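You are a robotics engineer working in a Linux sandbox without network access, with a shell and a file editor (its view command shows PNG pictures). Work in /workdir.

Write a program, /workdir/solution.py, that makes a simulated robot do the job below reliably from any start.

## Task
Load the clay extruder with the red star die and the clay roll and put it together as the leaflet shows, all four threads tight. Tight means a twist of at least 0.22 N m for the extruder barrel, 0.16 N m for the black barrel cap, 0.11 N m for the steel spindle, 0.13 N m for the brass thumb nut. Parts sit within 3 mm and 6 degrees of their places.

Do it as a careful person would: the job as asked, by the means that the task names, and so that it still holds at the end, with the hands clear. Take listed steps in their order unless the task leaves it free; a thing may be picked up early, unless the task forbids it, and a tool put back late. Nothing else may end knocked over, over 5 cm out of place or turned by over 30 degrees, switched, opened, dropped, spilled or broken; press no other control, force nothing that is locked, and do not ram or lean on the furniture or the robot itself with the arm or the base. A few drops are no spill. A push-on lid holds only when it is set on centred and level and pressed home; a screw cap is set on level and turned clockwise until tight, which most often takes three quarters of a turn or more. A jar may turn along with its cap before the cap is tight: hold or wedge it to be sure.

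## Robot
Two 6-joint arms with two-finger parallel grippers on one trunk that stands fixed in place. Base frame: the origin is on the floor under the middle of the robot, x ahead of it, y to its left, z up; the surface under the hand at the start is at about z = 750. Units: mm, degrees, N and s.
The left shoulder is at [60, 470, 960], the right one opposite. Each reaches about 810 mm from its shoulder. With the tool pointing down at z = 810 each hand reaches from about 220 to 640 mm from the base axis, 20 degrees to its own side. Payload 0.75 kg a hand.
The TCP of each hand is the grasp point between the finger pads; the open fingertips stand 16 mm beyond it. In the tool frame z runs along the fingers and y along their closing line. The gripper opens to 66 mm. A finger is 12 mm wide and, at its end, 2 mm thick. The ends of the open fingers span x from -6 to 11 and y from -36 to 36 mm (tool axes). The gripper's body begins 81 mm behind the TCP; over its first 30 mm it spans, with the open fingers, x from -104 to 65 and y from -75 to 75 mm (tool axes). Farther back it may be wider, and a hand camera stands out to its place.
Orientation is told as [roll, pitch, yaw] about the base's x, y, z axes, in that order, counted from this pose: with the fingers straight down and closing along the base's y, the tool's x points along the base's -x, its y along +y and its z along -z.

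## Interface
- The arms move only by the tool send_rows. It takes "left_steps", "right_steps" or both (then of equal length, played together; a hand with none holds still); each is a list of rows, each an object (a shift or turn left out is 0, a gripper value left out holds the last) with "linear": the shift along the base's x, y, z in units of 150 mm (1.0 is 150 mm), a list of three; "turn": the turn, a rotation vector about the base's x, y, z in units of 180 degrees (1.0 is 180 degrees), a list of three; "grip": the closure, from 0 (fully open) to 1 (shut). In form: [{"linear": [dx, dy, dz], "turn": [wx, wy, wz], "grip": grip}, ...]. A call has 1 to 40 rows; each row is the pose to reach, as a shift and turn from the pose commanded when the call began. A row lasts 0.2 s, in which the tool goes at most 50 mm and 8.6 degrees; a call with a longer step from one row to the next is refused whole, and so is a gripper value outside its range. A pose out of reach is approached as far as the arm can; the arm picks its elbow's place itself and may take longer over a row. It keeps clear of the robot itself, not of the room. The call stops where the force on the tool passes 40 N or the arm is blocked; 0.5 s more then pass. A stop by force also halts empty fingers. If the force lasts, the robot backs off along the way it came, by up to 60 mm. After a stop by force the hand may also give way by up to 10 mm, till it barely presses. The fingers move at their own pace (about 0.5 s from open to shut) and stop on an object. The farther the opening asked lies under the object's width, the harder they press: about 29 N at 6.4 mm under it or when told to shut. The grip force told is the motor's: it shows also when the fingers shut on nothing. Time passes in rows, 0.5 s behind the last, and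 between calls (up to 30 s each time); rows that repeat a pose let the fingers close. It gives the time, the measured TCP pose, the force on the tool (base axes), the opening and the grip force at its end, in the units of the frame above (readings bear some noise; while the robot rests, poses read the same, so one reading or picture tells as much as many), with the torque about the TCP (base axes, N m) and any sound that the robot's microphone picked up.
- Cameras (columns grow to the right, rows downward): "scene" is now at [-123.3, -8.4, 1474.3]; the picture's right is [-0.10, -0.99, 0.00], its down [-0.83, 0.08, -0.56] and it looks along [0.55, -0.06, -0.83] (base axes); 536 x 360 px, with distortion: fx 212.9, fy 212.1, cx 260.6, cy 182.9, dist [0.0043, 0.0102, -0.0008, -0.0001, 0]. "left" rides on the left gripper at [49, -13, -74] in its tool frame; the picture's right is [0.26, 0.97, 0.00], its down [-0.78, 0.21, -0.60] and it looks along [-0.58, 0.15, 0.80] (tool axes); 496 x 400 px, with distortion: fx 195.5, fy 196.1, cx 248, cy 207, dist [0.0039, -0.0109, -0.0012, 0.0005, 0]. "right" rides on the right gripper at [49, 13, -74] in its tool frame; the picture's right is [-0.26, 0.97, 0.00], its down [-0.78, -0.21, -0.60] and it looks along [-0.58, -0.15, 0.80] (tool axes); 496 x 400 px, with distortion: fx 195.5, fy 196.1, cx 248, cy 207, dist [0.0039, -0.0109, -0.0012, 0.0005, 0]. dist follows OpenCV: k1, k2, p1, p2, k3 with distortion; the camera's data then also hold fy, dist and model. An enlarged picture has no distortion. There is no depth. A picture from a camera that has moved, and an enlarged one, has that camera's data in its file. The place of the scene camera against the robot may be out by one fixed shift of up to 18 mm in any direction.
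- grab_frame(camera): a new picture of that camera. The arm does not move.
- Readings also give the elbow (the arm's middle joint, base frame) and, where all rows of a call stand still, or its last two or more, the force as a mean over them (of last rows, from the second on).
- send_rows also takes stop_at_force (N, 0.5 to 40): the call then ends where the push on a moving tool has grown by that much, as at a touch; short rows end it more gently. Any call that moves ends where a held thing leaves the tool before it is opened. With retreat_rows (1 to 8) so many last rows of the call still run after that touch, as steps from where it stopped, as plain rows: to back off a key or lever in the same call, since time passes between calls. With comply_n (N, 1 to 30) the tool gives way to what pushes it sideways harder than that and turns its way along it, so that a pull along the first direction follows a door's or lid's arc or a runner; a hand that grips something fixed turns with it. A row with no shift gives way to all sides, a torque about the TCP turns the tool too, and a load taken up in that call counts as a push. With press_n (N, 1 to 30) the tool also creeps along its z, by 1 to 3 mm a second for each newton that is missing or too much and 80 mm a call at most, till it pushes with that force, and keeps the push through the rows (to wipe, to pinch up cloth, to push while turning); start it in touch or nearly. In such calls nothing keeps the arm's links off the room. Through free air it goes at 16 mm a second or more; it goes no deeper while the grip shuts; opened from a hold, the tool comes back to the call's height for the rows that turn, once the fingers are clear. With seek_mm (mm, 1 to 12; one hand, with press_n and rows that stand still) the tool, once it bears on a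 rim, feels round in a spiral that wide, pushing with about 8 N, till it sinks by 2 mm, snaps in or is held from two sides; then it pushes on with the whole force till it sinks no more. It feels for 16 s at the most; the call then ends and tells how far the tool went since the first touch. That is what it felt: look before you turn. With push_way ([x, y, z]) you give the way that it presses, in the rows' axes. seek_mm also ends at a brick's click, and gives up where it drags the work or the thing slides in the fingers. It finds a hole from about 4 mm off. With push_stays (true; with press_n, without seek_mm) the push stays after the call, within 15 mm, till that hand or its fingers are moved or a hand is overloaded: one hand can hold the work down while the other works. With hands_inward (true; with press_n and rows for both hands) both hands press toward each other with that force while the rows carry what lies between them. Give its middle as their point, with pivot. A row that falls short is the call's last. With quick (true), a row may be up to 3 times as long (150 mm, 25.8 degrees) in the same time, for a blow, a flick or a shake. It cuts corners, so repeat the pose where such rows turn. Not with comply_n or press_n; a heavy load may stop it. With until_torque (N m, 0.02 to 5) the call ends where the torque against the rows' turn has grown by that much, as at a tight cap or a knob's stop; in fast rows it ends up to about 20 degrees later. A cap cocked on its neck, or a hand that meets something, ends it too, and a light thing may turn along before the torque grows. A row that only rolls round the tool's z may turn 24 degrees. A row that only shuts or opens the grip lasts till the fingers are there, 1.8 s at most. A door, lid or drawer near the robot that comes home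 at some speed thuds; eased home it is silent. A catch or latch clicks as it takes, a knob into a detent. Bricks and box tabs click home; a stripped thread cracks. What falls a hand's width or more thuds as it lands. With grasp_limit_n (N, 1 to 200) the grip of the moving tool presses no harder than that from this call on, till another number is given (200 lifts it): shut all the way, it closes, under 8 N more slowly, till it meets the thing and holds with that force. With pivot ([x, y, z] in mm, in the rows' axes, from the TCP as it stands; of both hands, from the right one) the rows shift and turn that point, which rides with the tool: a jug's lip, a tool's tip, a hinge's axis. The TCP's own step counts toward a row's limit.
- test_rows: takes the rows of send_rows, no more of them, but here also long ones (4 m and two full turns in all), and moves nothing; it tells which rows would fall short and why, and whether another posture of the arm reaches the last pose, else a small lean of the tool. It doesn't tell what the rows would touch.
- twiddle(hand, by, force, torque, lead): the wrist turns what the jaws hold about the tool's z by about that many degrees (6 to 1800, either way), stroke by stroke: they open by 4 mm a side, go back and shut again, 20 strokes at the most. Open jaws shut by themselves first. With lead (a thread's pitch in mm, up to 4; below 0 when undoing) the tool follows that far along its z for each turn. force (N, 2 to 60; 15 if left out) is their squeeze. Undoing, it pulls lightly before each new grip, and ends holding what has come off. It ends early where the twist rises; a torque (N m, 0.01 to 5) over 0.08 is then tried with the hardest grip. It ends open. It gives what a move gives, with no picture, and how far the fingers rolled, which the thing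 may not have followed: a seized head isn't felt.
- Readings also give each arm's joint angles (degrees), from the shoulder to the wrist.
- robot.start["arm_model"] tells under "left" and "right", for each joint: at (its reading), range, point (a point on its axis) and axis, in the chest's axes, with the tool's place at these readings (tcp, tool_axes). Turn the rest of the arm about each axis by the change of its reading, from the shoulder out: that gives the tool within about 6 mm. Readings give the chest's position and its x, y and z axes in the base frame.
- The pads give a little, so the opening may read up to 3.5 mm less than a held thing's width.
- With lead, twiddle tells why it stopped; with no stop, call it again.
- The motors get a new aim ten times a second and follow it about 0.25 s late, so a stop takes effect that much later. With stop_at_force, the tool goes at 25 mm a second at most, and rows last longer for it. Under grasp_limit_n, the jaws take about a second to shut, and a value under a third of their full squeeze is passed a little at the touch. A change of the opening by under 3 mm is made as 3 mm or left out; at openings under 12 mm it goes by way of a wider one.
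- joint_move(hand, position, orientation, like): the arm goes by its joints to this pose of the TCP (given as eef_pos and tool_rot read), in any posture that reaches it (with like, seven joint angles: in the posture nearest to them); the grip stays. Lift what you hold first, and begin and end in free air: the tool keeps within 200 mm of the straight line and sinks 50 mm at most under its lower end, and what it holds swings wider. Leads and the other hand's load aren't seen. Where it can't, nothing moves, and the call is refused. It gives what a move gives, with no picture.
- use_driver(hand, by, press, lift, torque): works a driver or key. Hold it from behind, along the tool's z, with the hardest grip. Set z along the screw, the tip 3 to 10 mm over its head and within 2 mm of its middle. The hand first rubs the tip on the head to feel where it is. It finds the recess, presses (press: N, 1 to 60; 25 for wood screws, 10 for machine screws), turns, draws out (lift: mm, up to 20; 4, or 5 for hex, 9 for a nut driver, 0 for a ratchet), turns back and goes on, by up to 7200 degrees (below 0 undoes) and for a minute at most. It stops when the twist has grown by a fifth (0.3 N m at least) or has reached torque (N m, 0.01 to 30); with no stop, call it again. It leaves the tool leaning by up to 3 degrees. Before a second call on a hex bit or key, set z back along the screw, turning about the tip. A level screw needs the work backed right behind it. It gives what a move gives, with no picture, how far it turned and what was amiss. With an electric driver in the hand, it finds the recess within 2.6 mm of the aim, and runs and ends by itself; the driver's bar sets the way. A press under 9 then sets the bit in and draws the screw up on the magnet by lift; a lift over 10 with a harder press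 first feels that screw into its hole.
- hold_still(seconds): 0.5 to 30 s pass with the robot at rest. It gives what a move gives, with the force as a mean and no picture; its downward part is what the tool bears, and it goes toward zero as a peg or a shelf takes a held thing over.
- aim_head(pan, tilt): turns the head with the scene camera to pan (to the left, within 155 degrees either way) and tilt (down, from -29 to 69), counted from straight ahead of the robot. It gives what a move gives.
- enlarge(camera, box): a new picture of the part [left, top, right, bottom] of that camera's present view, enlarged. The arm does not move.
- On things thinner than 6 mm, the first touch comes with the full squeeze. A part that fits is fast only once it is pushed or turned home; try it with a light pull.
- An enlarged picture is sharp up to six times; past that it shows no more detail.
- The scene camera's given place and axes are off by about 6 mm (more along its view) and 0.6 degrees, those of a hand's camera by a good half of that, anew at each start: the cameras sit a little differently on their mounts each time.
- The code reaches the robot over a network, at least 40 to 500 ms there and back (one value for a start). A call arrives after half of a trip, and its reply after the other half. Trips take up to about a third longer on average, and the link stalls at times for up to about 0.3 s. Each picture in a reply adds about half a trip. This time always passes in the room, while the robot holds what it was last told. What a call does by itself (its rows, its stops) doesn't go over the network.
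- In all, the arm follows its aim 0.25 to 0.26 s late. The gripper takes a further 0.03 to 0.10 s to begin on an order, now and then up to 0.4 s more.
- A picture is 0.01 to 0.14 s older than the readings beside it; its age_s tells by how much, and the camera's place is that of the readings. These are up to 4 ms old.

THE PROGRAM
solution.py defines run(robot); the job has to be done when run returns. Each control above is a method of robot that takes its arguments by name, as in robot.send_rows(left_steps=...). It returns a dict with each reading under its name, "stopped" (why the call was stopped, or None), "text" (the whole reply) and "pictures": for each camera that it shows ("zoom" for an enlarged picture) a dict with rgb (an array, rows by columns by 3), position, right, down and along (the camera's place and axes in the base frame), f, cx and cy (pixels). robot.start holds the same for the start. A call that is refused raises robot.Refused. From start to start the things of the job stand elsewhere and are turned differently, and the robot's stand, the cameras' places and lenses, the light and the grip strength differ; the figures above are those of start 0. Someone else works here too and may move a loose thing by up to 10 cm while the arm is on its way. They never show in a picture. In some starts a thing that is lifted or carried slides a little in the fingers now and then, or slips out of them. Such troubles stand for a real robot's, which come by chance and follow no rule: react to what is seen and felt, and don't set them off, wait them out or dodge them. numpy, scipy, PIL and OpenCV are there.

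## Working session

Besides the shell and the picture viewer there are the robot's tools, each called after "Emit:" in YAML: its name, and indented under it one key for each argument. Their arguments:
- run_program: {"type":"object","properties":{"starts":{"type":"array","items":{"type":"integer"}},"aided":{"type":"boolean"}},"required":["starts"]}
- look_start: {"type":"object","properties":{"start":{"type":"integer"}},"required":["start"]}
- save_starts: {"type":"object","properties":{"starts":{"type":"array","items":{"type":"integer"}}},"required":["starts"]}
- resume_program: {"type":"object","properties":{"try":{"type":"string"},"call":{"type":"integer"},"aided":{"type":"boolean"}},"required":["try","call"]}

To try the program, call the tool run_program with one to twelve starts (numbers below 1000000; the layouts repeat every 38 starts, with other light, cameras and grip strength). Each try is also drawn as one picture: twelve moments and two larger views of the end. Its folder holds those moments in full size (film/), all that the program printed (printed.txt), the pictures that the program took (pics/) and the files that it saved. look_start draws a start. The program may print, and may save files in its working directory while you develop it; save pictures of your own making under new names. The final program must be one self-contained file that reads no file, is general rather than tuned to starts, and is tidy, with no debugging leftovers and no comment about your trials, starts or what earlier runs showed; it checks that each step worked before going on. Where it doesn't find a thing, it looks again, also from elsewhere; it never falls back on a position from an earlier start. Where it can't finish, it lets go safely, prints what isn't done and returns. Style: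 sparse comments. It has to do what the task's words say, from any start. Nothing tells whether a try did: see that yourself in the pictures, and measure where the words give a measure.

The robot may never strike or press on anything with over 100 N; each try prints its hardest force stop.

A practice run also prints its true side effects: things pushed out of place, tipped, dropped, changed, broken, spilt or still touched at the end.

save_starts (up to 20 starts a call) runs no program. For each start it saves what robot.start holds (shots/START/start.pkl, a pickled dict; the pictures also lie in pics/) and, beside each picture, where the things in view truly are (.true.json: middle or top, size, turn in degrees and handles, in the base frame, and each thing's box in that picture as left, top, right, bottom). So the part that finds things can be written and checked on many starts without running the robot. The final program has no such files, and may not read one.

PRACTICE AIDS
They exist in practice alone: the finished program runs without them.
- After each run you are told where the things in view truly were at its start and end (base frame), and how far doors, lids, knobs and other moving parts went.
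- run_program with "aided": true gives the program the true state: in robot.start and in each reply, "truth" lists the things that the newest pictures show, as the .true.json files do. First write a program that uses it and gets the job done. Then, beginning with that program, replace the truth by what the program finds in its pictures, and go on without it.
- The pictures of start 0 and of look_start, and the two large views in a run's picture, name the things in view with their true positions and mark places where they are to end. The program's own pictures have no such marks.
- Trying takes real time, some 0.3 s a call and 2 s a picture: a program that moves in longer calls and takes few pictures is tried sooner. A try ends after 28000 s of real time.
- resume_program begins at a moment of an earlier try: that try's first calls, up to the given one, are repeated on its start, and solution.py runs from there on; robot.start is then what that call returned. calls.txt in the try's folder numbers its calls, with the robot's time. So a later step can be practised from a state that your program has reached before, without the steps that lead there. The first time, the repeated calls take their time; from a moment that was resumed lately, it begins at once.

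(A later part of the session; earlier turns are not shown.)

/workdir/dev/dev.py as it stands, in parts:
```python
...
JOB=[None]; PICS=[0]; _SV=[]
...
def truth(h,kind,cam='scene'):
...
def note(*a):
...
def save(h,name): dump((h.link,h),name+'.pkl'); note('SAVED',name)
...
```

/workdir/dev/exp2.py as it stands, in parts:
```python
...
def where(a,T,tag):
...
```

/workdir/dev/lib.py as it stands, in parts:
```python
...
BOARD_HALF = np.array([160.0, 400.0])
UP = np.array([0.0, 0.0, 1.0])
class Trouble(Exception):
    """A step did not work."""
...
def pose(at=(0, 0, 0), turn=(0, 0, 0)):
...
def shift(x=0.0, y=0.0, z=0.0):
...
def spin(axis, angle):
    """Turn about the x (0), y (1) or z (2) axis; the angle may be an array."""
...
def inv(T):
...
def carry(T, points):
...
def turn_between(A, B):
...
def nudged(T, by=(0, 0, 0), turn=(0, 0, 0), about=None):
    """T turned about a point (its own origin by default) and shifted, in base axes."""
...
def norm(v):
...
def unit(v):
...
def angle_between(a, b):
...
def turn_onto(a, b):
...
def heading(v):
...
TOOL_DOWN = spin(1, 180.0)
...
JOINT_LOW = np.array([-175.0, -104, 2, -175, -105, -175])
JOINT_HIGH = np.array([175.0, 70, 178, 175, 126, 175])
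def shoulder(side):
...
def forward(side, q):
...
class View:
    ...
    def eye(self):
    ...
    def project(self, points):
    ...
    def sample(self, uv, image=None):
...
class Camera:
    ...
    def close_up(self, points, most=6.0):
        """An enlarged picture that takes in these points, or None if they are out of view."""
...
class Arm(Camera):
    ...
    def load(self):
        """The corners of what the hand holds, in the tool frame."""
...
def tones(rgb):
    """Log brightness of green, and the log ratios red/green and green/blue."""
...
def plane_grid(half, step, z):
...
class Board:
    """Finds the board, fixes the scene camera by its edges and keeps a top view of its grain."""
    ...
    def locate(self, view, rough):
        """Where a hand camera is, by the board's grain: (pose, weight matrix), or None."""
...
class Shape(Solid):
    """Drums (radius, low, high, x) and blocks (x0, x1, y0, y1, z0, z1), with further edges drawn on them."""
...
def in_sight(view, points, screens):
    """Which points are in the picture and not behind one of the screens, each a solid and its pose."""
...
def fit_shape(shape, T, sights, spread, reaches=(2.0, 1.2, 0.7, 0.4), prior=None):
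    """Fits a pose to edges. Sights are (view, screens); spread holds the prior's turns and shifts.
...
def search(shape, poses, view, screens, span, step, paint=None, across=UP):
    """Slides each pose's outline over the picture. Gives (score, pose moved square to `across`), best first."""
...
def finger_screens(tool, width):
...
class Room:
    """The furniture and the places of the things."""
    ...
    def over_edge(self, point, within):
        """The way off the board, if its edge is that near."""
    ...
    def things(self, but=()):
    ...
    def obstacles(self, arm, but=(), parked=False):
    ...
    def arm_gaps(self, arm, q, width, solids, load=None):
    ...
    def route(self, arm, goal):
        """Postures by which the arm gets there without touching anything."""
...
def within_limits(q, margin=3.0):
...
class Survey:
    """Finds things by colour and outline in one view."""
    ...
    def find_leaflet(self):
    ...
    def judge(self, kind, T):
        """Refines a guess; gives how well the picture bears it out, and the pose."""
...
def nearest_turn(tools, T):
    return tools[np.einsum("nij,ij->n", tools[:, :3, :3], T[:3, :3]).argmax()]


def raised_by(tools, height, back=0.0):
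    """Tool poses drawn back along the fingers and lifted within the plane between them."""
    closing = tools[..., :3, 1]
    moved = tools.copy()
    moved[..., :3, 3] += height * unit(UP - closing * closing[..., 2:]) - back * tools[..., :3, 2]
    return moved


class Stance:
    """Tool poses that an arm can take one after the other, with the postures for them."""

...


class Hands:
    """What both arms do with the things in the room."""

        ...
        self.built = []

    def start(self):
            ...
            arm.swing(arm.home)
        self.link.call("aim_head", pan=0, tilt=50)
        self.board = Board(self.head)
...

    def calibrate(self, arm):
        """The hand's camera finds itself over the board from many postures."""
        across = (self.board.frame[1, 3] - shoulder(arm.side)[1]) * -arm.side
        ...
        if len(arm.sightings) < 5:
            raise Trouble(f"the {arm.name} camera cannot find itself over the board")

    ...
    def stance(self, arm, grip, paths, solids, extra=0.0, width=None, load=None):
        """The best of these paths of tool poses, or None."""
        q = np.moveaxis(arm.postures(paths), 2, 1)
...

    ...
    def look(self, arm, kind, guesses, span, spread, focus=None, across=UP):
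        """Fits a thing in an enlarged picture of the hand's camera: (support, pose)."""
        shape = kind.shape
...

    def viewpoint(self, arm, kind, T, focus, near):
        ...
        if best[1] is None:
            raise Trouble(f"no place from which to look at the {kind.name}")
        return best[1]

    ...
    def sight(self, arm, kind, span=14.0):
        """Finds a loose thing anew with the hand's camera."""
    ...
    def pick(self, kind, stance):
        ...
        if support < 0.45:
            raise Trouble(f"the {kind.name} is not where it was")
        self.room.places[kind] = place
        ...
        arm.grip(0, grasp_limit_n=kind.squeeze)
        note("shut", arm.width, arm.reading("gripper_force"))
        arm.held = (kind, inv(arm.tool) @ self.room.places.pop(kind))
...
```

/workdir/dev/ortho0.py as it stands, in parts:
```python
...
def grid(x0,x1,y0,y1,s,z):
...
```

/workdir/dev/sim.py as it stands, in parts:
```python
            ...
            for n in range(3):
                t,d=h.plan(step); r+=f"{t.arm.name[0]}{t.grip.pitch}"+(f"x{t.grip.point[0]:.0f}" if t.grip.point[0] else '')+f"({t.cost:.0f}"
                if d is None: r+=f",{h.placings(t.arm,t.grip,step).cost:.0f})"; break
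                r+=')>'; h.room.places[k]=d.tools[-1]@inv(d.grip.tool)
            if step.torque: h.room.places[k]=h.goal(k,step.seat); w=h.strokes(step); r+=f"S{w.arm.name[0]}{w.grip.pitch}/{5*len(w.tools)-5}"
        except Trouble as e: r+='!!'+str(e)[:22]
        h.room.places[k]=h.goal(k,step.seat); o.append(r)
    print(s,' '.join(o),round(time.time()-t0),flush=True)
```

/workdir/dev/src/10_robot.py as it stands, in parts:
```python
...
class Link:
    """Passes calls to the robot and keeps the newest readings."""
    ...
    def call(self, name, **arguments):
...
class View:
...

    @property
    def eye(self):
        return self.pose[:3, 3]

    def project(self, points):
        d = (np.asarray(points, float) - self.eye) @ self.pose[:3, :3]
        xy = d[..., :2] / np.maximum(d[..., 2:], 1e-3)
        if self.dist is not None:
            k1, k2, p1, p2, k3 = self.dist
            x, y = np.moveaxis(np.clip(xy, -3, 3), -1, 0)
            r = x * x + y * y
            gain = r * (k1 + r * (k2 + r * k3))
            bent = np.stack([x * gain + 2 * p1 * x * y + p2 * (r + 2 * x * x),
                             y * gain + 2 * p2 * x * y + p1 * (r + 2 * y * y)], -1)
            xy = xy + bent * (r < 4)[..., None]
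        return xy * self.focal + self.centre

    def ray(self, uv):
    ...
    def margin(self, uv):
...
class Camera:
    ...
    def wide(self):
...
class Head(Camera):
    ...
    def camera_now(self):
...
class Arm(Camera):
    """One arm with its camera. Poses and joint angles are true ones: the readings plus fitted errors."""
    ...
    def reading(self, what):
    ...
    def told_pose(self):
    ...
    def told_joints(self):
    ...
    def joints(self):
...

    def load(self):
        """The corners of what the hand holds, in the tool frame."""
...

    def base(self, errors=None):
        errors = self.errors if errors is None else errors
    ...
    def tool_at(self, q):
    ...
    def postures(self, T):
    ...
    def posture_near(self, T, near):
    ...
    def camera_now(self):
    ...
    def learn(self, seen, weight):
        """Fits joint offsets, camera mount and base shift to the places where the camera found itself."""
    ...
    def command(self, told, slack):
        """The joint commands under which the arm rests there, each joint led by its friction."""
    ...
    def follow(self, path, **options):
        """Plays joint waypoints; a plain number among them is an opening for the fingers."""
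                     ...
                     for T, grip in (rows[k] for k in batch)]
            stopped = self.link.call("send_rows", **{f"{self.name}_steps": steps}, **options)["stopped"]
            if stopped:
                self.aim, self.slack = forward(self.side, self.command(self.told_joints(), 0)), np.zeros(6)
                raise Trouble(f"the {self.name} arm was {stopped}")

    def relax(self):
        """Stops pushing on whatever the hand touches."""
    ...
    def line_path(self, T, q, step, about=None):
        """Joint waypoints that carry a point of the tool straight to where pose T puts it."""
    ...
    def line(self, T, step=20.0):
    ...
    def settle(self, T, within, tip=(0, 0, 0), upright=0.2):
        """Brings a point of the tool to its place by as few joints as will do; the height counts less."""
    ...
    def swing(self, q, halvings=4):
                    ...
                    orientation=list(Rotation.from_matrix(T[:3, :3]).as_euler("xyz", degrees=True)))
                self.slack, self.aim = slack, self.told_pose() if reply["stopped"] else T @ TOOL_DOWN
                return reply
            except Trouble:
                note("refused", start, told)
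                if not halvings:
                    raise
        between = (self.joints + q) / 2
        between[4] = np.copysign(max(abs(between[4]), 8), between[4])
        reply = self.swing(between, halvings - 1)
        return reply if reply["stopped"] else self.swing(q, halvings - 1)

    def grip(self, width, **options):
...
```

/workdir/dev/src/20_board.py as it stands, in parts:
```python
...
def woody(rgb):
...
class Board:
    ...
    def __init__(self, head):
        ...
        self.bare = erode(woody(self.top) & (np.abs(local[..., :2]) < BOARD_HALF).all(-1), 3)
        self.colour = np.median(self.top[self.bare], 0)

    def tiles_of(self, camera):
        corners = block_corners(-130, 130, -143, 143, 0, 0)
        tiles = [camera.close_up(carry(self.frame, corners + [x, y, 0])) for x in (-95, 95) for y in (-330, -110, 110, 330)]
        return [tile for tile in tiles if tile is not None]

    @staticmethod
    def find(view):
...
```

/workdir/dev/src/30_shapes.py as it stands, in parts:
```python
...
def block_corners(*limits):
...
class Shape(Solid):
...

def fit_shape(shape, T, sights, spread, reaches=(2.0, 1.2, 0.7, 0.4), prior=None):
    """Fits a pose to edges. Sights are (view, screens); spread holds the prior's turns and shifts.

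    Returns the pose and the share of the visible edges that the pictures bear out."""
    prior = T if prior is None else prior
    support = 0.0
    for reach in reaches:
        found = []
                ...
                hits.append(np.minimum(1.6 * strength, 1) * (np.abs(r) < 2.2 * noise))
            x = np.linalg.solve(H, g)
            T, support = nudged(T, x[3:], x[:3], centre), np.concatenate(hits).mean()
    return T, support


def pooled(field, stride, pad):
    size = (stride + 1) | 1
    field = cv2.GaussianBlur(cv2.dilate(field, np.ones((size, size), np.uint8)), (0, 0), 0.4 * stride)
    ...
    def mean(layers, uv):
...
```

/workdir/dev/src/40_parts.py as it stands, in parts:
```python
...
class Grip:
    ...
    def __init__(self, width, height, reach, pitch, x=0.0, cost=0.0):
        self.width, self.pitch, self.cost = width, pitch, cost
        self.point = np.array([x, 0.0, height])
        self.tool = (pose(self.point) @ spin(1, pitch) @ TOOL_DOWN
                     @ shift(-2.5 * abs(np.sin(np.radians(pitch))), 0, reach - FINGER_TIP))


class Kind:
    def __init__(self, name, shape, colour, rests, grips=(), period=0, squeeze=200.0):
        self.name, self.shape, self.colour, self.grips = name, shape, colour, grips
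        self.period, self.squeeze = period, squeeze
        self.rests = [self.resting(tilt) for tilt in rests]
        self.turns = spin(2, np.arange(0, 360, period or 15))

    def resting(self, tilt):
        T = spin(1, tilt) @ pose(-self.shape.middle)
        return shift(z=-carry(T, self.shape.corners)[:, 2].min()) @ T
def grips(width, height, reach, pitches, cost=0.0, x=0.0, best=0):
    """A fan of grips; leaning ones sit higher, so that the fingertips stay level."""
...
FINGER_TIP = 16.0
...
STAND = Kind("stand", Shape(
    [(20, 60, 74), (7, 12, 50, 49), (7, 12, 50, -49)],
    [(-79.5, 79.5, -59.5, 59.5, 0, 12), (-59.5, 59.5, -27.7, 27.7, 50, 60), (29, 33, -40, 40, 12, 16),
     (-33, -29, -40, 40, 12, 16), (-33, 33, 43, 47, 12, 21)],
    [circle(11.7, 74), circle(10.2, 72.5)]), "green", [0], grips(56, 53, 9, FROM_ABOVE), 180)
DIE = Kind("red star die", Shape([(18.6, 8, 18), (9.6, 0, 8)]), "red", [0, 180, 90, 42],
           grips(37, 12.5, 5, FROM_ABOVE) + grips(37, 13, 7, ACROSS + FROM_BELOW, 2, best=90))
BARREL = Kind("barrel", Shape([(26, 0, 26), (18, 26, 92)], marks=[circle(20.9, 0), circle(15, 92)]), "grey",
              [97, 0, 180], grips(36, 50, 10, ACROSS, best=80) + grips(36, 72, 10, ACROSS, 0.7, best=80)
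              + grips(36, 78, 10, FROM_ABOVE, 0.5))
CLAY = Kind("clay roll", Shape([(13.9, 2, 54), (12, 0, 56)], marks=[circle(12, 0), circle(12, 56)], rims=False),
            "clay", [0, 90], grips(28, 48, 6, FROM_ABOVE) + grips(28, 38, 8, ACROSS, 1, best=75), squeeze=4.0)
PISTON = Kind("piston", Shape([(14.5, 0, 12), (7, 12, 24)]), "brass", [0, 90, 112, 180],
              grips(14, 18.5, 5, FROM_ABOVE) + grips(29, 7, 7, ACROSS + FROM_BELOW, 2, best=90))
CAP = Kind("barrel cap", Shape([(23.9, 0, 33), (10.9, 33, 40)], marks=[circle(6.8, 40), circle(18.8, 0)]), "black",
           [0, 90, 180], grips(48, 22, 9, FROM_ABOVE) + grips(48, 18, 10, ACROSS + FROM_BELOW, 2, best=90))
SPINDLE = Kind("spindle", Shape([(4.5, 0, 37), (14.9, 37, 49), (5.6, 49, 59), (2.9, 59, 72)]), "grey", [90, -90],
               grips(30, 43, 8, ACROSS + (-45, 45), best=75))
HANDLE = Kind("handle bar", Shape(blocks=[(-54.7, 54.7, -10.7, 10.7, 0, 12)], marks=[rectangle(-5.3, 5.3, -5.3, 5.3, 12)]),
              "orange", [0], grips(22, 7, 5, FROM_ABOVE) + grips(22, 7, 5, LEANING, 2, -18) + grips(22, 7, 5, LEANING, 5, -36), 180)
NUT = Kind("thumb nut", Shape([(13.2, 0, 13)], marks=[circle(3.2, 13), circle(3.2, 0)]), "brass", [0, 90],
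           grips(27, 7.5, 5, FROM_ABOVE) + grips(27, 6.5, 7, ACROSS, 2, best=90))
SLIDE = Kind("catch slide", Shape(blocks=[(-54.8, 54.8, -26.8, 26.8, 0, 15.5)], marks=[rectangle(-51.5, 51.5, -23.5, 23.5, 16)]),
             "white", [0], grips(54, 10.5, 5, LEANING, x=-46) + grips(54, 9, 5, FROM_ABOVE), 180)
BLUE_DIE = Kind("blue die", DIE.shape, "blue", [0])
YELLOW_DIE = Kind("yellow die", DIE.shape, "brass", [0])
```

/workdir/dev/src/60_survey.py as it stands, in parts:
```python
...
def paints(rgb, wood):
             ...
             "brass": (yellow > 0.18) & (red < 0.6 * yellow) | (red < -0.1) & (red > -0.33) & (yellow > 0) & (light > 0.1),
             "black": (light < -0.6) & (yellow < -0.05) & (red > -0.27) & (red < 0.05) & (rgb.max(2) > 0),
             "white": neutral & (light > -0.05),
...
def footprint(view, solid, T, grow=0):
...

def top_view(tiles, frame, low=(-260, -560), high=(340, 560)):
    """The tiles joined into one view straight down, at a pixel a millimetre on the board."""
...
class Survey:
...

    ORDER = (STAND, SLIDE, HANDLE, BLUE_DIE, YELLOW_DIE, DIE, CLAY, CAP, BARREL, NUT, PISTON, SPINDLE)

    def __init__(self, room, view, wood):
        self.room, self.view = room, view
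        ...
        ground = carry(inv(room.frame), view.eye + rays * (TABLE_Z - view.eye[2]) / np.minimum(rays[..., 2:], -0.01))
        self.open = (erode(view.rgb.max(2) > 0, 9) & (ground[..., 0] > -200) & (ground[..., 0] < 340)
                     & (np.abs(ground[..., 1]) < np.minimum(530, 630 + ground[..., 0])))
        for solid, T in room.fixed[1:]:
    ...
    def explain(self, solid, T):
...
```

```bash
cd /workdir/dev; cp -r src src_v1; python3 - <<'EOF'
p='src/20_board.py'; s=open(p).read()
s=s.replace('''        self.colour = np.median(self.top[self.bare], 0)

    def tiles_of(self, camera):
        corners = block_corners(-130, 130, -143, 143, 0, 0)
        tiles = [camera.close_up(carry(self.frame, corners + [x, y, 0])) for x in (-95, 95) for y in (-330, -110, 110, 330)]
        return [tile for tile in tiles if tile is not None]
''','''
    def colour(self, view):
        seen = view.sample(view.project(self.grid[::4, ::4]))
        wood = woody(seen) & self.bare[::4, ::4]
        return np.median(seen[wood] if wood.sum() > 50 else self.top[self.bare], 0)

    def tiles_of(self, camera, wide=False):
        """Enlarged pictures of the board, or of the table round it too."""
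        corners = block_corners(-130, 130, -143, 143, 0, 0)
        spots = itertools.product((-95, 95, 285)[:2 + wide], (-330, -110, 110, 330, -550, 550)[:4 + 2 * wide])
        tiles = [camera.close_up(carry(self.frame, corners + [x, y, 0])) for x, y in spots]
        return [tile for tile in tiles if tile is not None]
''')
open(p,'w').write(s)

p='src/30_shapes.py'; s=open(p).read()
s=s.replace('''    Returns the pose and the share of the visible edges that the pictures bear out."""''','''    Returns the pose and the share of the visible edges that the pictures bear out, also in the worst direction."""''')
s=s.replace('''            x = np.linalg.solve(H, g)
            T, support = nudged(T, x[3:], x[:3], centre), np.concatenate(hits).mean()
    return T, support
''','''            x = np.linalg.solve(H, g)
            T = nudged(T, x[3:], x[:3], centre)
    hits, normals = np.concatenate(hits), np.concatenate([sight[2] for sight in found])
    borne, drawn_all = (normals.T * hits) @ normals, normals.T @ normals
    worst = np.linalg.eigvals(np.linalg.solve(drawn_all + np.eye(2), borne + hits.mean() * np.eye(2))).real.min()
    return T, (hits.mean() + worst) / 2
''')
s=s.replace('''    prior = T if prior is None else prior
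    support = 0.0
''','''    prior = T
''').replace(", reaches=(2.0, 1.2, 0.7, 0.4), prior=None)",", reaches)")
open(p,'w').write(s)

p='src/40_parts.py'; s=open(p).read()
s=s.replace('YELLOW_DIE = Kind("yellow die", DIE.shape, "brass", [0])','YELLOW_DIE = Kind("yellow die", DIE.shape, "yellow", [0])')
open(p,'w').write(s)

p='src/60_survey.py'; s=open(p).read()
s=s.replace('''             "black":''','''             "yellow": (red < -0.09) & (red > -0.36) & (yellow > -0.14) & (light > -0.5),
             "black":''')
s=s.replace("def top_view(tiles, frame, low=(-260, -560), high=(340, 560)):","def top_view(tiles, frame, low=(-260, -680), high=(400, 680)):")
s=s.replace("(ground[..., 0] < 340)","(ground[..., 0] < 390)").replace("np.minimum(530, 630","np.minimum(650, 630")
s=s.replace('''    ORDER = (STAND, SLIDE, HANDLE, BLUE_DIE, YELLOW_DIE, DIE, CLAY, CAP, BARREL, NUT, PISTON, SPINDLE)

''','')
s+='''
    def find_all(self, kinds, least):
        """Places of these things; the clearest is settled first, so that no spot is taken twice."""
        found = {kind: self.find(kind, self.room.places.get(kind)) for kind in kinds}
        places = {}
        while found and max(score for score, _ in found.values()) > least:
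            kind = max(found, key=lambda kind: found[kind][0])
            note("survey", kind, *found[kind])
            places[kind] = found.pop(kind)[1]
            self.explain(kind.shape, places[kind])
            covered = footprint(self.view, kind.shape, places[kind])
            for other, (_, T) in list(found.items()):
                if T is not None and (covered & footprint(self.view, other.shape, T)).any():
                    found[other] = self.find(other, T)
        return places
'''
open(p,'w').write(s)
p='src/40_parts.py'; s=open(p).read()
s+='LOOSE = (SLIDE, HANDLE, BLUE_DIE, YELLOW_DIE, DIE, CLAY, CAP, BARREL, NUT, PISTON, SPINDLE)\n'
open(p,'w').write(s)
EOF
cat dv.py; cat ds.py det.py; ls ../runs/*/s0*.pkl | wc -l; python3 - <<'EOF'
import json,glob
for s in range(20):
    for g in glob.glob(f'/workdir/shots/{s}/pics/*scene*.true.json'):
        T=json.load(open(g)); T=T if isinstance(T,list) else T['things']
        if s==0: print(T[0])
        print(s,[t['name'] for t in T if not any(k in t['name'] for k in ('extruder','die','clay','brass','handle','slide','cap','spindle'))], end='; ')
EOF
```

```text
import os
os.makedirs('/tmp/dv',exist_ok=True); _cwd=os.getcwd(); os.chdir('/tmp/dv')
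exec(''.join(open(f).read() for f in sorted(__import__('glob').glob('/workdir/dev/src/*.py')))); exec(open('/workdir/dev/hooks.py').read()); os.chdir(_cwd)
import sys; sys.path.insert(0,"/workdir/dev")
from mont import mont
exec(open('/workdir/dev/dv.py').read())
exec(open('/workdir/dev/exp.py').read())
import glob
def datasets():
    for f in sorted(glob.glob('/workdir/runs/012_start*/tiles.pkl'),key=lambda f:int(f.split('start')[1].split('/')[0])):
        s=int(f.split('start')[1].split('/')[0]); st=load(f); import json
        for g in glob.glob(f'/workdir/shots/{s}/pics/*.true.json'):
            T=json.load(open(g))
            for t in (T if isinstance(T,list) else T['things']): st[0].truth.setdefault(t['name'],t)
        yield (s,)+st
def stitched(tiles,frame,low=(-260,-520),high=(330,520)):
    eye=carry(inv(frame),tiles[0].eye); R=frame[:3,:3]
    v=View({'rgb':np.zeros((high[0]-low[0],high[1]-low[1],3),np.uint8),'f':eye[2],'cx':high[1]-eye[1],'cy':high[0]-eye[0],'position':tiles[0].eye,'right':-R[:,1],'down':-R[:,0],'along':-R[:,2]})
    y,x=np.meshgrid(high[1]-np.arange(v.size[0]),high[0]-np.arange(v.size[1])); g=carry(frame,np.stack([x,y,0*x],-1)); best=np.zeros(x.shape)
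    for t in tiles:
        uv=t.project(g); b=t.margin(uv)>best; v.rgb[b]=t.sample(uv)[b]; best[b]=t.margin(uv)[b]
    return v
exec(open('ds.py').read())
ims=[]
for s,link,head,L,R,board in datasets():
    t0=time.time(); room=Room(board,(L,R)); v=top_view(board.tiles,board.frame); S=Survey(room,v,board.colour); o=[]; items=[]
    S.find_leaflet(); Q=inv(board.frame)@room.fixed[-1][1]; o.append(f"L{Q[0,3]:.0f},{Q[1,3]:.0f},{heading(Q[:3,0]):.0f}")
    for k in S.ORDER:
        sc,T=S.find(k)
        if T is None: o.append(k.name[:4]+'NONE'); continue
        S.explain(k.shape,T); items.append((k.shape,T))
        P=true_place(link,board,k); d=norm(carry(T,k.shape.middle)-carry(P,k.shape.middle)); a=angle_between(T[:3,2],UP)-link.truth[NAMES[k]].get('tilt',0); y=wrap(heading(T[:3,0])-heading(P[:3,0]),360 if k is STAND else 180) if k.period else 0
        o.append(f"{k.name.split()[-1][:3]}{sc:.2f}"+(f"[{d:.0f},{a:.0f},{y:.0f}]" if d>3 or abs(a)>4 or abs(y)>2 else ''))
    print(s,' '.join(o),round(time.time()-t0))
    if s in eval(sys.argv[1]): ims.append(overlay(v,items))
mont(ims,cols=2,scale=.85)
53
{'name': 'extruder stand', 'centre': [500.0, 30.0, 797.0], 'size': [160.0, 120.0, 74.0], 'yaw': -90.0, 'tilt': 0, 'foot_top_z': [760.0, 834.0], 'box': [219, 143, 257, 171]}
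0 []; 1 []; 2 []; 3 []; 4 []; 5 []; 6 []; 7 []; 8 []; 9 []; 10 []; 11 []; 12 []; 13 []; 14 []; 15 []; 16 []; 17 []; 18 []; 19 []; 
```

```bash
cd /workdir/dev; python3 - <<'EOF'
p='src/40_parts.py'; s=open(p).read()
s=s.replace('''        self.width, self.pitch, self.cost = width, pitch, cost
        self.point = np.array([x, 0.0, height])
        self.tool = (pose(self.point) @ spin(1, pitch) @ TOOL_DOWN
                     @ shift(-2.5 * abs(np.sin(np.radians(pitch))), 0, reach - FINGER_TIP))
''','''        self.width, self.pitch, self.cost = width, pitch, cost
        self.opening = min(Arm.OPEN, width + 16)
        self.kind = None
        self.tool = (shift(x, 0, height) @ spin(1, pitch) @ TOOL_DOWN
                     @ shift(-2.5 * abs(np.sin(np.radians(pitch))), 0, reach - FINGER_TIP))

    def measured(self, tool, place):
        """This grip as it has come out."""
        grip = copy.copy(self)
        grip.tool = inv(place) @ tool
        return grip

    def fits(self, width):
        return abs(width - self.width + 1.2) < 2.8
''')
s=s.replace('''        self.turns = spin(2, np.arange(0, 360, period or 15))
''','''        self.turns = spin(2, np.arange(0, 360, period or 15))
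        for grip in grips:
            grip.kind = self
''')
open(p,'w').write(s)

p='src/10_robot.py'; s=open(p).read()
old=s[s.index('    def load(self):'):s.index('    def base(self')]
s=s.replace(old,'''    @property
    def parked(self):
        return np.abs(self.joints - self.home).max() < 8

    @property
    def carried(self):
        """The pose of what the hand holds."""
        return self.tool @ inv(self.held.tool)

    def load(self):
        """Points of what the hand holds, in the tool frame."""
        if self.held is None:
            return None
        shape = self.held.kind.shape
        return carry(inv(self.held.tool), np.r_[shape.corners, shape.edges[::4, :3]])

''')
s=s.replace('''                self.slack, self.aim = slack, self.told_pose() if reply["stopped"] else T @ TOOL_DOWN
                return reply
            except Trouble:
                note("refused", start, told)
                if not halvings:
                    raise
''','''            except Trouble:
                if not halvings:
                    raise
            else:
                self.slack, self.aim = slack, T @ TOOL_DOWN
                return self.check(reply)
''')
s=s.replace('''        reply = self.swing(between, halvings - 1)
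        return reply if reply["stopped"] else self.swing(q, halvings - 1)
''','''        self.swing(between, halvings - 1)
        self.swing(q, halvings - 1)
''')
s=s.replace('''            stopped = self.link.call("send_rows", **{f"{self.name}_steps": steps}, **options)["stopped"]
            if stopped:
                self.aim, self.slack = forward(self.side, self.command(self.told_joints(), 0)), np.zeros(6)
                raise Trouble(f"the {self.name} arm was {stopped}")
''','''            self.check(self.link.call("send_rows", **{f"{self.name}_steps": steps}, **options))

    def check(self, reply):
        if reply["stopped"]:
            self.aim, self.slack = forward(self.side, self.command(self.told_joints(), 0)), np.zeros(6)
            raise Trouble(f"the {self.name} arm: {reply['stopped']}")
''')
open(p,'w').write(s)
EOF
cat > src/70_hands.py <<'EOF'


# ---------------------------------------------------------------- looking, reaching and gripping

RETREATS = ((20, 45, 0), (35, 30, 0), (45, 0, 0), (5, 50, 0), (25, 15, 0), (0, 30, 0), (15, 0, 0))
LIFTS = ((50, 0, 0), (45, 20, 0), (30, 0, 0), (25, 35, 0), (12, 0, 100))


def awkwardness(q):
    """What a posture costs; infinite where the arm cannot hold it."""
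    with np.errstate(invalid="ignore", divide="ignore"):
        cost = (np.abs(q[..., 3]) / 120 + np.abs(q[..., 5]) / 240 + 25 / np.abs(q[..., 4]) + 20 / (q[..., 2] - 12)
                + 0.12 * np.maximum(38 - q[..., 2], 0) + 2 * ~within_limits(q, 9))
        return np.where(within_limits(q) & (np.abs(q[..., 4]) > 7) & (q[..., 2] > 17), cost, np.inf)


def nearest_turn(tools, T):
    return tools[np.einsum("nij,ij->n", tools[:, :3, :3], T[:3, :3]).argmax()]


def raised_by(tools, height, back=0.0):
    """Tool poses drawn back along the fingers and lifted within the plane between them."""
    closing = tools[..., :3, 1]
    moved = tools.copy()
    moved[..., :3, 3] += height * unit(UP - closing * closing[..., 2:]) - back * tools[..., :3, 2]
    return moved


def first(pair):
    return pair[0]


class Stance:
    """Tool poses that an arm can take one after the other, with the postures for them."""

    def __init__(self, arm, grip, cost, tools, joints):
        self.arm, self.grip, self.cost, self.tools, self.joints = arm, grip, cost, tools, joints


class Hands:
    """What both arms do with the things in the room."""

    def __init__(self, robot):
        self.link = Link(robot)
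        self.head = Head(self.link)
        self.arms = Arm(self.link, "left"), Arm(self.link, "right")
        self.board = self.room = self.taken = self.perched = None
        self.built = []

    # ------------------------------------------------------------ getting ready

    def start(self, tilt):
        for arm in self.arms:
            if self.room is None:
                arm.swing(arm.home)
            else:
                self.park(arm)
        self.link.call("aim_head", pan=0, tilt=tilt)
        self.head.correction = np.eye(4)
        self.board = Board(self.head)
        self.room, self.built = Room(self.board.frame, self.arms), []
        self.survey(self.board.tiles)
        for arm in self.arms:
            self.calibrate(arm)
            self.park(arm)

    def over_board(self, arm, reach, swing, z, tilt=0, lean=0, roll=0):
        """Takes the hand over the board if it can get there."""
        swing += (arm.side * -self.board.frame[1, 3]) / 12
        out = pose(shoulder(arm.side) * [1, 1, 0], (0, 0, -arm.side * swing))
        tool = out @ shift(reach, 0, z) @ spin(1, tilt) @ spin(0, arm.side * lean) @ TOOL_DOWN @ spin(2, arm.side * roll)
        q = np.clip(arm.postures(tool)[0], JOINT_LOW + 8, JOINT_HIGH - 8)
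        free = np.isfinite(q).all() and self.room.arm_gaps(arm, q, arm.width, self.room.obstacles(arm))[0] > 14
        if free:
            self.go(arm, q)
            arm.rest()
        return free

    def calibrate(self, arm):
        """The hand's camera finds itself over the board from many postures."""
        arm.sightings = []
        for lookout in ((400, 35, 950, 0, 0, 0), (480, 50, 940, -25, 0, 70), (430, 25, 930, 10, 15, -80),
                        (500, 45, 960, 0, -15, 150), (620, 55, 940, -40, 0, -150), (520, 30, 920, -15, 25, 30),
                        (450, 55, 930, -10, -25, -40), (500, 45, 915, 0, 0, -130), (600, 50, 930, -40, -10, 110),
                        (560, 45, 950, -55, 0, 175), (540, 35, 940, -35, 0, 0), (470, 45, 950, -20, 10, -10)):
            if self.over_board(arm, *lookout):
                found = self.board.locate(arm.wide(), len(arm.sightings) < 3)
                note("cal", arm.name, None if found is None else np.r_[turn_between(arm.camera_now(), found[0]), found[0][:3, 3] - arm.camera_now()[:3, 3]])
                if found is not None:
                    arm.learn(*found)
        if len(arm.sightings) < 5:
            raise Trouble(f"the {arm.name} camera cannot find itself over the board")

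    # ------------------------------------------------------------ finding things

    def surveyor(self, tiles):
        view = top_view(tiles, self.board.frame)
        return Survey(self.room, view, self.board.colour(view))

    def move_assembly(self, change):
        for kind in self.built:
            self.room.places[kind] = change @ self.room.places[kind]

    def survey(self, tiles=None):
        """Finds the stand and the loose things with the scene camera."""
        if tiles is None:
            for arm in self.arms:
                self.park(arm)
            tiles = self.board.tiles_of(self.head)
        survey, places = self.surveyor(tiles), self.room.places
        if not self.built:
            survey.find_leaflet()
            score, stand = survey.find(STAND)
            note("survey", STAND, score, stand)
            if score < 0.4:
                raise Trouble("the stand is not to be seen")
            places[STAND], self.built = stand, [STAND]
        else:
            score, stand = survey.judge(STAND, places[STAND])
            if score < 0.4:
                score, stand = survey.find(STAND)
            note("survey", STAND, score, stand)
            if score > 0.4:
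                moved = inv(places[STAND]) @ stand
                self.move_assembly(places[STAND] @ shift(*moved[:2, 3]) @ spin(2, heading(moved[:, 0])) @ inv(places[STAND]))
        kept = {kind: T for kind, T in places.items() if kind in self.built or kind is self.perched}
        for kind, T in kept.items():
            survey.explain(kind.shape, T)
        self.room.places = {**kept, **survey.find_all([kind for kind in LOOSE if kind not in kept], 0.3)}

    def seek(self, kind):
        """Looks for a thing all over the table, at last through the hands' cameras."""
        for camera, swing in [(self.head, None)] + list(itertools.product(self.arms, (25, 55))):
            if swing is not None:
                self.make_way(camera)
                if not self.over_board(camera, 350, swing, 1010):
                    continue
            survey = self.surveyor(self.board.tiles_of(camera, wide=True))
            for shape, T in self.room.things([kind]):
                survey.explain(shape, T)
            self.room.places.update(survey.find_all([kind], 0.4))
            if kind in self.room.places:
                return
        raise Trouble(f"the {kind.name} is nowhere to be seen")

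    def screens(self, arm, but=(), tool=None):
        tool = arm.tool if tool is None else tool
        solids = finger_screens(tool, arm.width) + self.room.things(but)
        if arm.held is not None and arm.held.kind not in but:
            solids.append((arm.held.kind.shape, tool @ inv(arm.held.tool)))
        return solids

    def look(self, arm, kind, guesses, span, spread, focus=None, across=UP):
        """Fits a thing in an enlarged picture of the hand's camera: (support, pose)."""
        shape = kind.shape
        points = np.concatenate([carry(T, shape.corners if focus is None else focus) for T in guesses])
        arm.rest()
        view = arm.close_up(np.concatenate([points + span * d for d in np.r_[np.eye(3)[:2], -np.eye(3)[:2]]]))
        if view is None:
            return 0.0, guesses[0]
        screens = self.screens(arm, [kind])
        found = [T for _, T in search(shape, guesses, view, screens, span, 0.6, across=across)[:3]]
        fits = [fit_shape(shape, T, [(view, screens)], spread, (2.5, 1.5, 0.8, 0.4)) for T in found + [guesses[0]]]
        T, support = max(fits, key=lambda fit: fit[1])
        return support, T

    def viewpoint(self, arm, kind, focus, near):
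        """Goes to a posture close to the given one from which the hand's camera sees that part of the thing."""
        T = self.room.places[kind]
        middle = carry(T, focus.mean(0))
        edges = kind.shape.edges[:, :3]
        edges = carry(T, edges[((edges >= focus.min(0)) & (edges <= focus.max(0))).all(1)][::3])
        facing = heading(arm.tool_at(near)[:3, 2] + 0.1 * unit(middle - shoulder(arm.side)))
        tools = []
        for turn, down, aside, low, distance in itertools.product(
                (0, -25, 25), (25, 40, 55), (0, -30, 30), (0, 15, 28), (105, 140, 190)):
            sight = spin(2, facing + turn)[:3, :3] @ spin(1, down)[:3, 0]
            level = spin(2, facing + turn + aside) @ spin(1, down - low - 53) @ TOOL_DOWN
            tools.append(pose(middle - sight * distance - level[:3, :3] @ arm.mount[:3, 3]) @ level)
        tools = np.array(tools)
        q = arm.postures(tools)
        cost = awkwardness(q) + np.nan_to_num(np.abs(q - near) @ [2, 2, 2, 1, 1, 1]) / 100
        cost += norm(tools[:, :3, 3] - middle)[:, None] / 60
        solids, lens, best = self.room.obstacles(arm), copy.copy(arm.lens), (np.inf, None)
        for index in zip(*np.unravel_index(np.argsort(cost, axis=None), cost.shape)):
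            if cost[index] >= best[0]:
                break
            tool = tools[index[0]]
            lens.pose = tool @ arm.mount
            if lens.margin(lens.project(middle)) < 45:
                continue
            total = cost[index] + 8 * (1 - in_sight(lens, edges, self.screens(arm, [kind], tool)).mean())
            if total < best[0] and self.room.arm_gaps(arm, q[index], arm.width, solids, arm.load())[0] > 8:
                best = (total, q[index])
        if best[1] is None:
            raise Trouble(f"no place from which to look at the {kind.name}")
        self.go(arm, best[1])

    def sight(self, arm, kind):
        """Finds a loose thing anew with the hand's camera; tells whether it is where it was thought to be."""
        place = self.room.places[kind]
        middle = carry(place, kind.shape.middle)
        upright = abs(place[2, 2]) > 0.7
        outward = self.room.over_edge(middle, kind.shape.radius + 5)
        guesses = [nudged(place, turn=(0, 0, yaw), about=middle)
                   for yaw in ((0,) if upright and not kind.period else (0, -3, 3, -6, 6, -10, 10))]
        if outward is not None and upright and not kind.period:
            level = nudged(place, turn=turn_onto(place[:3, 2] * np.sign(place[2, 2]), UP), about=middle)
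            guesses += [nudged(level, turn=np.cross(UP, outward) * tilt, about=middle) for tilt in range(-8, 50, 6)]
        flat = outward is None and kind is not self.perched
        tilt = 0.3 if flat and abs(place[2, 2]) > 0.99 else 5
        support, seen = self.look(arm, kind, guesses, 12, (tilt, tilt, 4, 5, 5, 0.6 if flat else 3))
        if support < 0.45:
            del self.room.places[kind]
            self.perched = None
            raise Trouble(f"the {kind.name} is not where it was")
        self.room.places[kind] = seen
        return norm(carry(seen, kind.shape.middle) - middle) < 8 and angle_between(seen[:3, 2], place[:3, 2]) < 5

    # ------------------------------------------------------------ moving

    def stance(self, arm, grip, paths, solids, extra=0.0):
        """The best of these paths of tool poses, or None."""
        q = np.moveaxis(arm.postures(paths), 2, 1)
        cost = awkwardness(q).max(-1) + np.reshape(extra, (-1, 1))
        with np.errstate(invalid="ignore"):
            cost[~(np.abs(np.diff(q, axis=2)).max((2, 3)) < 55)] = np.inf
        best = None
        for index in zip(*np.unravel_index(np.argsort(cost, axis=None), cost.shape)):
            if cost[index] >= (np.inf if best is None else best.cost):
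                break
            gap = self.room.arm_gaps(arm, q[index], grip.opening, solids).min()
            total = cost[index] + 0.5 * max(3 - gap, 0) + 3 * max(-gap, 0)
            if gap > (-6 if grip is arm.held else -3) and (best is None or total < best.cost):
                best = Stance(arm, grip, total, paths[index[0]], q[index])
        return best

    def go(self, arm, q):
        for stop in self.room.route(arm, q):
            arm.swing(stop)

    def park(self, arm):
        if not arm.parked:
            self.go(arm, arm.home)

    def make_way(self, arm):
        for other in self.arms:
            if other is not arm:
                self.park(other)

    def back_off(self, arm, moves):
        """Draws the hand away by the freest of a few straight moves, each (up, back, level back)."""
        solids, tool, ways = self.room.obstacles(arm), arm.tool, []
        for rank, (height, back, level) in enumerate(moves):
            goal = nudged(raised_by(tool, height, back), -level * unit(tool[:3, 2] * [1, 1, 0]))
            try:
                path = np.array(arm.line_path(goal, arm.joints, 8))
            except Trouble:
                continue
            gaps = self.room.arm_gaps(arm, path, arm.width, solids, arm.load())
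            ways.append((rank / 2 - 2 * min(gaps.min(), 0) - min(gaps[-1], 6) + min(awkwardness(path).max(), 20) / 2, path))
        if ways:
            arm.follow(min(ways, key=first)[1])

    # ------------------------------------------------------------ taking and leaving

    def pickings(self, arm, grip, place):
        """How the arm can come to this grip on a thing at that place, or None."""
        kind = grip.kind
        tools = place @ kind.turns @ grip.tool
        paths = np.stack([raised_by(tools, 20, 40), raised_by(tools, 12), tools], 1)
        solids = self.room.obstacles(arm, [kind], parked=True) + [(kind.shape, place)]
        return self.stance(arm, grip, paths, solids, angle_between(tools[:, :3, 2], -UP) / 60)

    def pick(self, stance):
        arm, grip, kind = stance.arm, stance.grip, stance.grip.kind
        self.make_way(arm)
        arm.grip(grip.opening)
        self.go(arm, stance.joints[0])
        if not self.sight(arm, kind):
            stance = self.pickings(arm, grip, self.room.places[kind])
            if stance is None:
                raise Trouble(f"the {kind.name} needs another grip")
            self.go(arm, stance.joints[0])
            self.sight(arm, kind)
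        turns = spin(2, np.arange(0, 360, kind.period or 1))
        tool = nearest_turn(self.room.places[kind] @ turns @ grip.tool, stance.tools[-1])
        arm.line(raised_by(tool, 18))
        arm.settle(raised_by(tool, 12), 1.5)
        arm.line(raised_by(tool, 2), 5)
        arm.settle(tool, 1.2, upright=0.6)
        arm.grip(0, grasp_limit_n=kind.squeeze)
        note("shut", arm.width, arm.reading("gripper_force"))
        if abs(arm.width - grip.width) > 6:
            raise Trouble(f"the fingers missed the {kind.name}")
        arm.held, self.taken, self.perched = grip.measured(arm.tool, self.room.places.pop(kind)), stance, None
        self.back_off(arm, LIFTS)
        self.check_hold(arm)

    def measure_hold(self, arm, angles=(0, -4, 4, -9, 9), span=5):
        """Sees how the thing sits in the fingers; tells whether it could."""
        tool = arm.tool
        guesses = [nudged(arm.carried, turn=tool[:3, 1] * angle, about=tool[:3, 3]) for angle in angles]
        support, place = self.look(arm, arm.held.kind, guesses, span, (4, 4, 4, 2, 2, 2), across=arm.camera_now()[:3, 2])
        if support > 0.5:
            arm.held = arm.held.measured(arm.tool, place)
        return support > 0.5

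    def check_hold(self, arm):
        arm.rest()
        if not (arm.held.fits(arm.width) and (self.measure_hold(arm) or self.measure_hold(arm, range(-60, 61, 5), 14))):
            raise Trouble(f"the {arm.held.kind.name} is not in the fingers as it should be")

    def let_go(self, arm, width):
        arm.relax()
        if arm.held is not None:
            self.room.places[arm.held.kind] = arm.carried
        arm.grip(width, grasp_limit_n=200)
        arm.held = None
        self.back_off(arm, RETREATS)

    def restings(self, kind):
        """(cost, pose) for the ways in which a thing can rest at free spots that are handy for both arms."""
        spots = carry(self.board.frame, plane_grid(BOARD_HALF - 35, 25.0, 12.0).reshape(-1, 3))
        room = self.room.gaps(spots[:, None], 0.0, self.room.fixed + self.room.things([kind]), 120.0) - kind.shape.radius
        reach = np.maximum(*(norm((spots - shoulder(arm.side))[:, :2]) for arm in self.arms))
        cost = np.where(room > 5, reach - 3 * np.minimum(room, 45), np.inf)
        for _ in range(7):
            if np.isfinite(cost).any():
                spot = spots[cost.argmin()]
                cost[norm(spots - spot) < 60] = np.inf
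                for rank, rest in enumerate(kind.rests):
                    for yaw in range(0, kind.period or 360, 30) if kind.period or abs(rest[2, 2]) < 0.99 else [0]:
                        yield 2.0 * rank, pose(spot - [0, 0, 12], (0, 0, yaw)) @ rest

    def put_down(self, stance):
        arm = stance.arm
        self.go(arm, arm.posture_near(nudged(stance.tools[-1], (0, 0, 35)), stance.joints[-1]))
        self.measure_hold(arm)
        turns = spin(2, np.arange(0, 360, arm.held.kind.period or 1))
        tool = nearest_turn(stance.tools[-1] @ inv(stance.grip.tool) @ turns @ arm.held.tool, stance.tools[-1])
        arm.line(nudged(tool, (0, 0, 12)), 8)
        arm.settle(nudged(tool, (0, 0, 8)), 2.0)
        for depth in (1.5, 2.5, 4):
            arm.line(nudged(tool, (0, 0, -depth)), 3)
            if arm.tool[2, 3] < tool[2, 3] + 1:
                break
        self.let_go(arm, stance.grip.opening)

    def free_hands(self):
        """Puts down what is still held and draws the hands back."""
        for arm in self.arms:
            if arm.parked and arm.held is None:
                continue
            arm.rest()
            if arm.held is None or arm.width < 4:
                arm.held = None
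                self.let_go(arm, min(arm.width + 16, Arm.OPEN))
            else:
                self.back_off(arm, LIFTS)
                ways = [(cost, self.pickings(arm, arm.held, place)) for cost, place in self.restings(arm.held.kind)]
                self.put_down(min([(cost + s.cost, s) for cost, s in ways if s], key=first, default=(0, self.taken))[1])
            self.park(arm)
EOF
cat > src/80_job.py <<'EOF'


# ---------------------------------------------------------------- the job

class Step:
    """Heights are those of the part's foot over the stand's: where it enters, is let go and ends."""

    def __init__(self, kind, host, focus, entry, rest, seat, turns=0, torque=0.0, twists=()):
        self.kind, self.host, self.focus = kind, host, block_corners(*focus)
        self.entry, self.rest, self.seat = entry, rest, seat
        self.turns, self.torque, self.twists = turns, torque, twists
        self.period = 90 if kind is HANDLE else kind.period


LEANS = (0, -15, 15, -28, -40, -52, -62, -75, -90)
STEPS = [Step(DIE, STAND, (-22, 22, -22, 22, 0, 19), 74, 66, 66),
         Step(BARREL, DIE, (-20, 20, -20, 20, 65, 93), 84, 68, 62.2, 3, 0.22, grips(52, 13, 7, LEANS)),
         Step(CLAY, BARREL, (-15, 15, -15, 15, 50, 57), 154, 115, 84),
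         Step(PISTON, BARREL, (-15, 15, -15, 15, 10, 25), 154, 141.5, 140),
         Step(CAP, BARREL, (-25, 25, -25, 25, 18, 41), 154, 149, 143, 3, 0.16, grips(48, 18, 9, LEANS)),
         Step(SPINDLE, CAP, (-16, 16, -16, 16, 36, 73), 183, 170.6, 164.6, 4, 0.11, grips(30, 43, 6, LEANS)),
         Step(HANDLE, SPINDLE, (-56, 56, -12, 12, 0, 13), 236.5, 213.5, 213.5),
         Step(NUT, SPINDLE, (-14, 14, -14, 14, 0, 14), 236.5, 231, 225.5, 3, 0.13, grips(27, 7.5, 5, LEANS)),
         Step(SLIDE, STAND, (-56, 56, -28, 28, 0, 17), 21, 12, 12)]
FOCUS = {STAND: block_corners(-35, 35, -30, 30, 55, 76), **{step.kind: step.focus for step in STEPS}}
RAILS = block_corners(-62, 62, -62, 62, 0, 22)
SLIDE_END = pose((0, -12, 0), (0, 0, 90))
SQUARE = Kind("spindle", Shape([(14.9, 37, 49), (2.9, 59, 72)], [(-5, 5, -5, 5, 49, 59)]), "grey", [])


class Job(Hands):
    def __init__(self, robot):
        super().__init__(robot)
        self.square = self.to_turn = 0.0
        self.free_torques, self.tried = [], []

    def goal(self, kind, height):
        return self.room.places[STAND] @ shift(z=height) @ (SLIDE_END if kind is SLIDE else spin(2, self.square))

    def height_of(self, kind):
        return (inv(self.room.places[STAND]) @ self.room.places[kind])[2, 3]

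    def turned(self, tools, angle):
        centre = self.room.places[STAND][:3, 3]
        return pose(centre) @ spin(2, angle) @ pose(-centre) @ tools

    # ------------------------------------------------------------ planning

    def placings(self, arm, grip, step):
        """How the arm can bring a part in this grip to its place, or None."""
        solids = self.room.obstacles(arm, [step.kind], parked=True)
        places = self.goal(step.kind, step.rest) @ spin(2, np.arange(0, 360, step.period or 6))
        tools = places @ grip.tool
        if step.kind is SLIDE:
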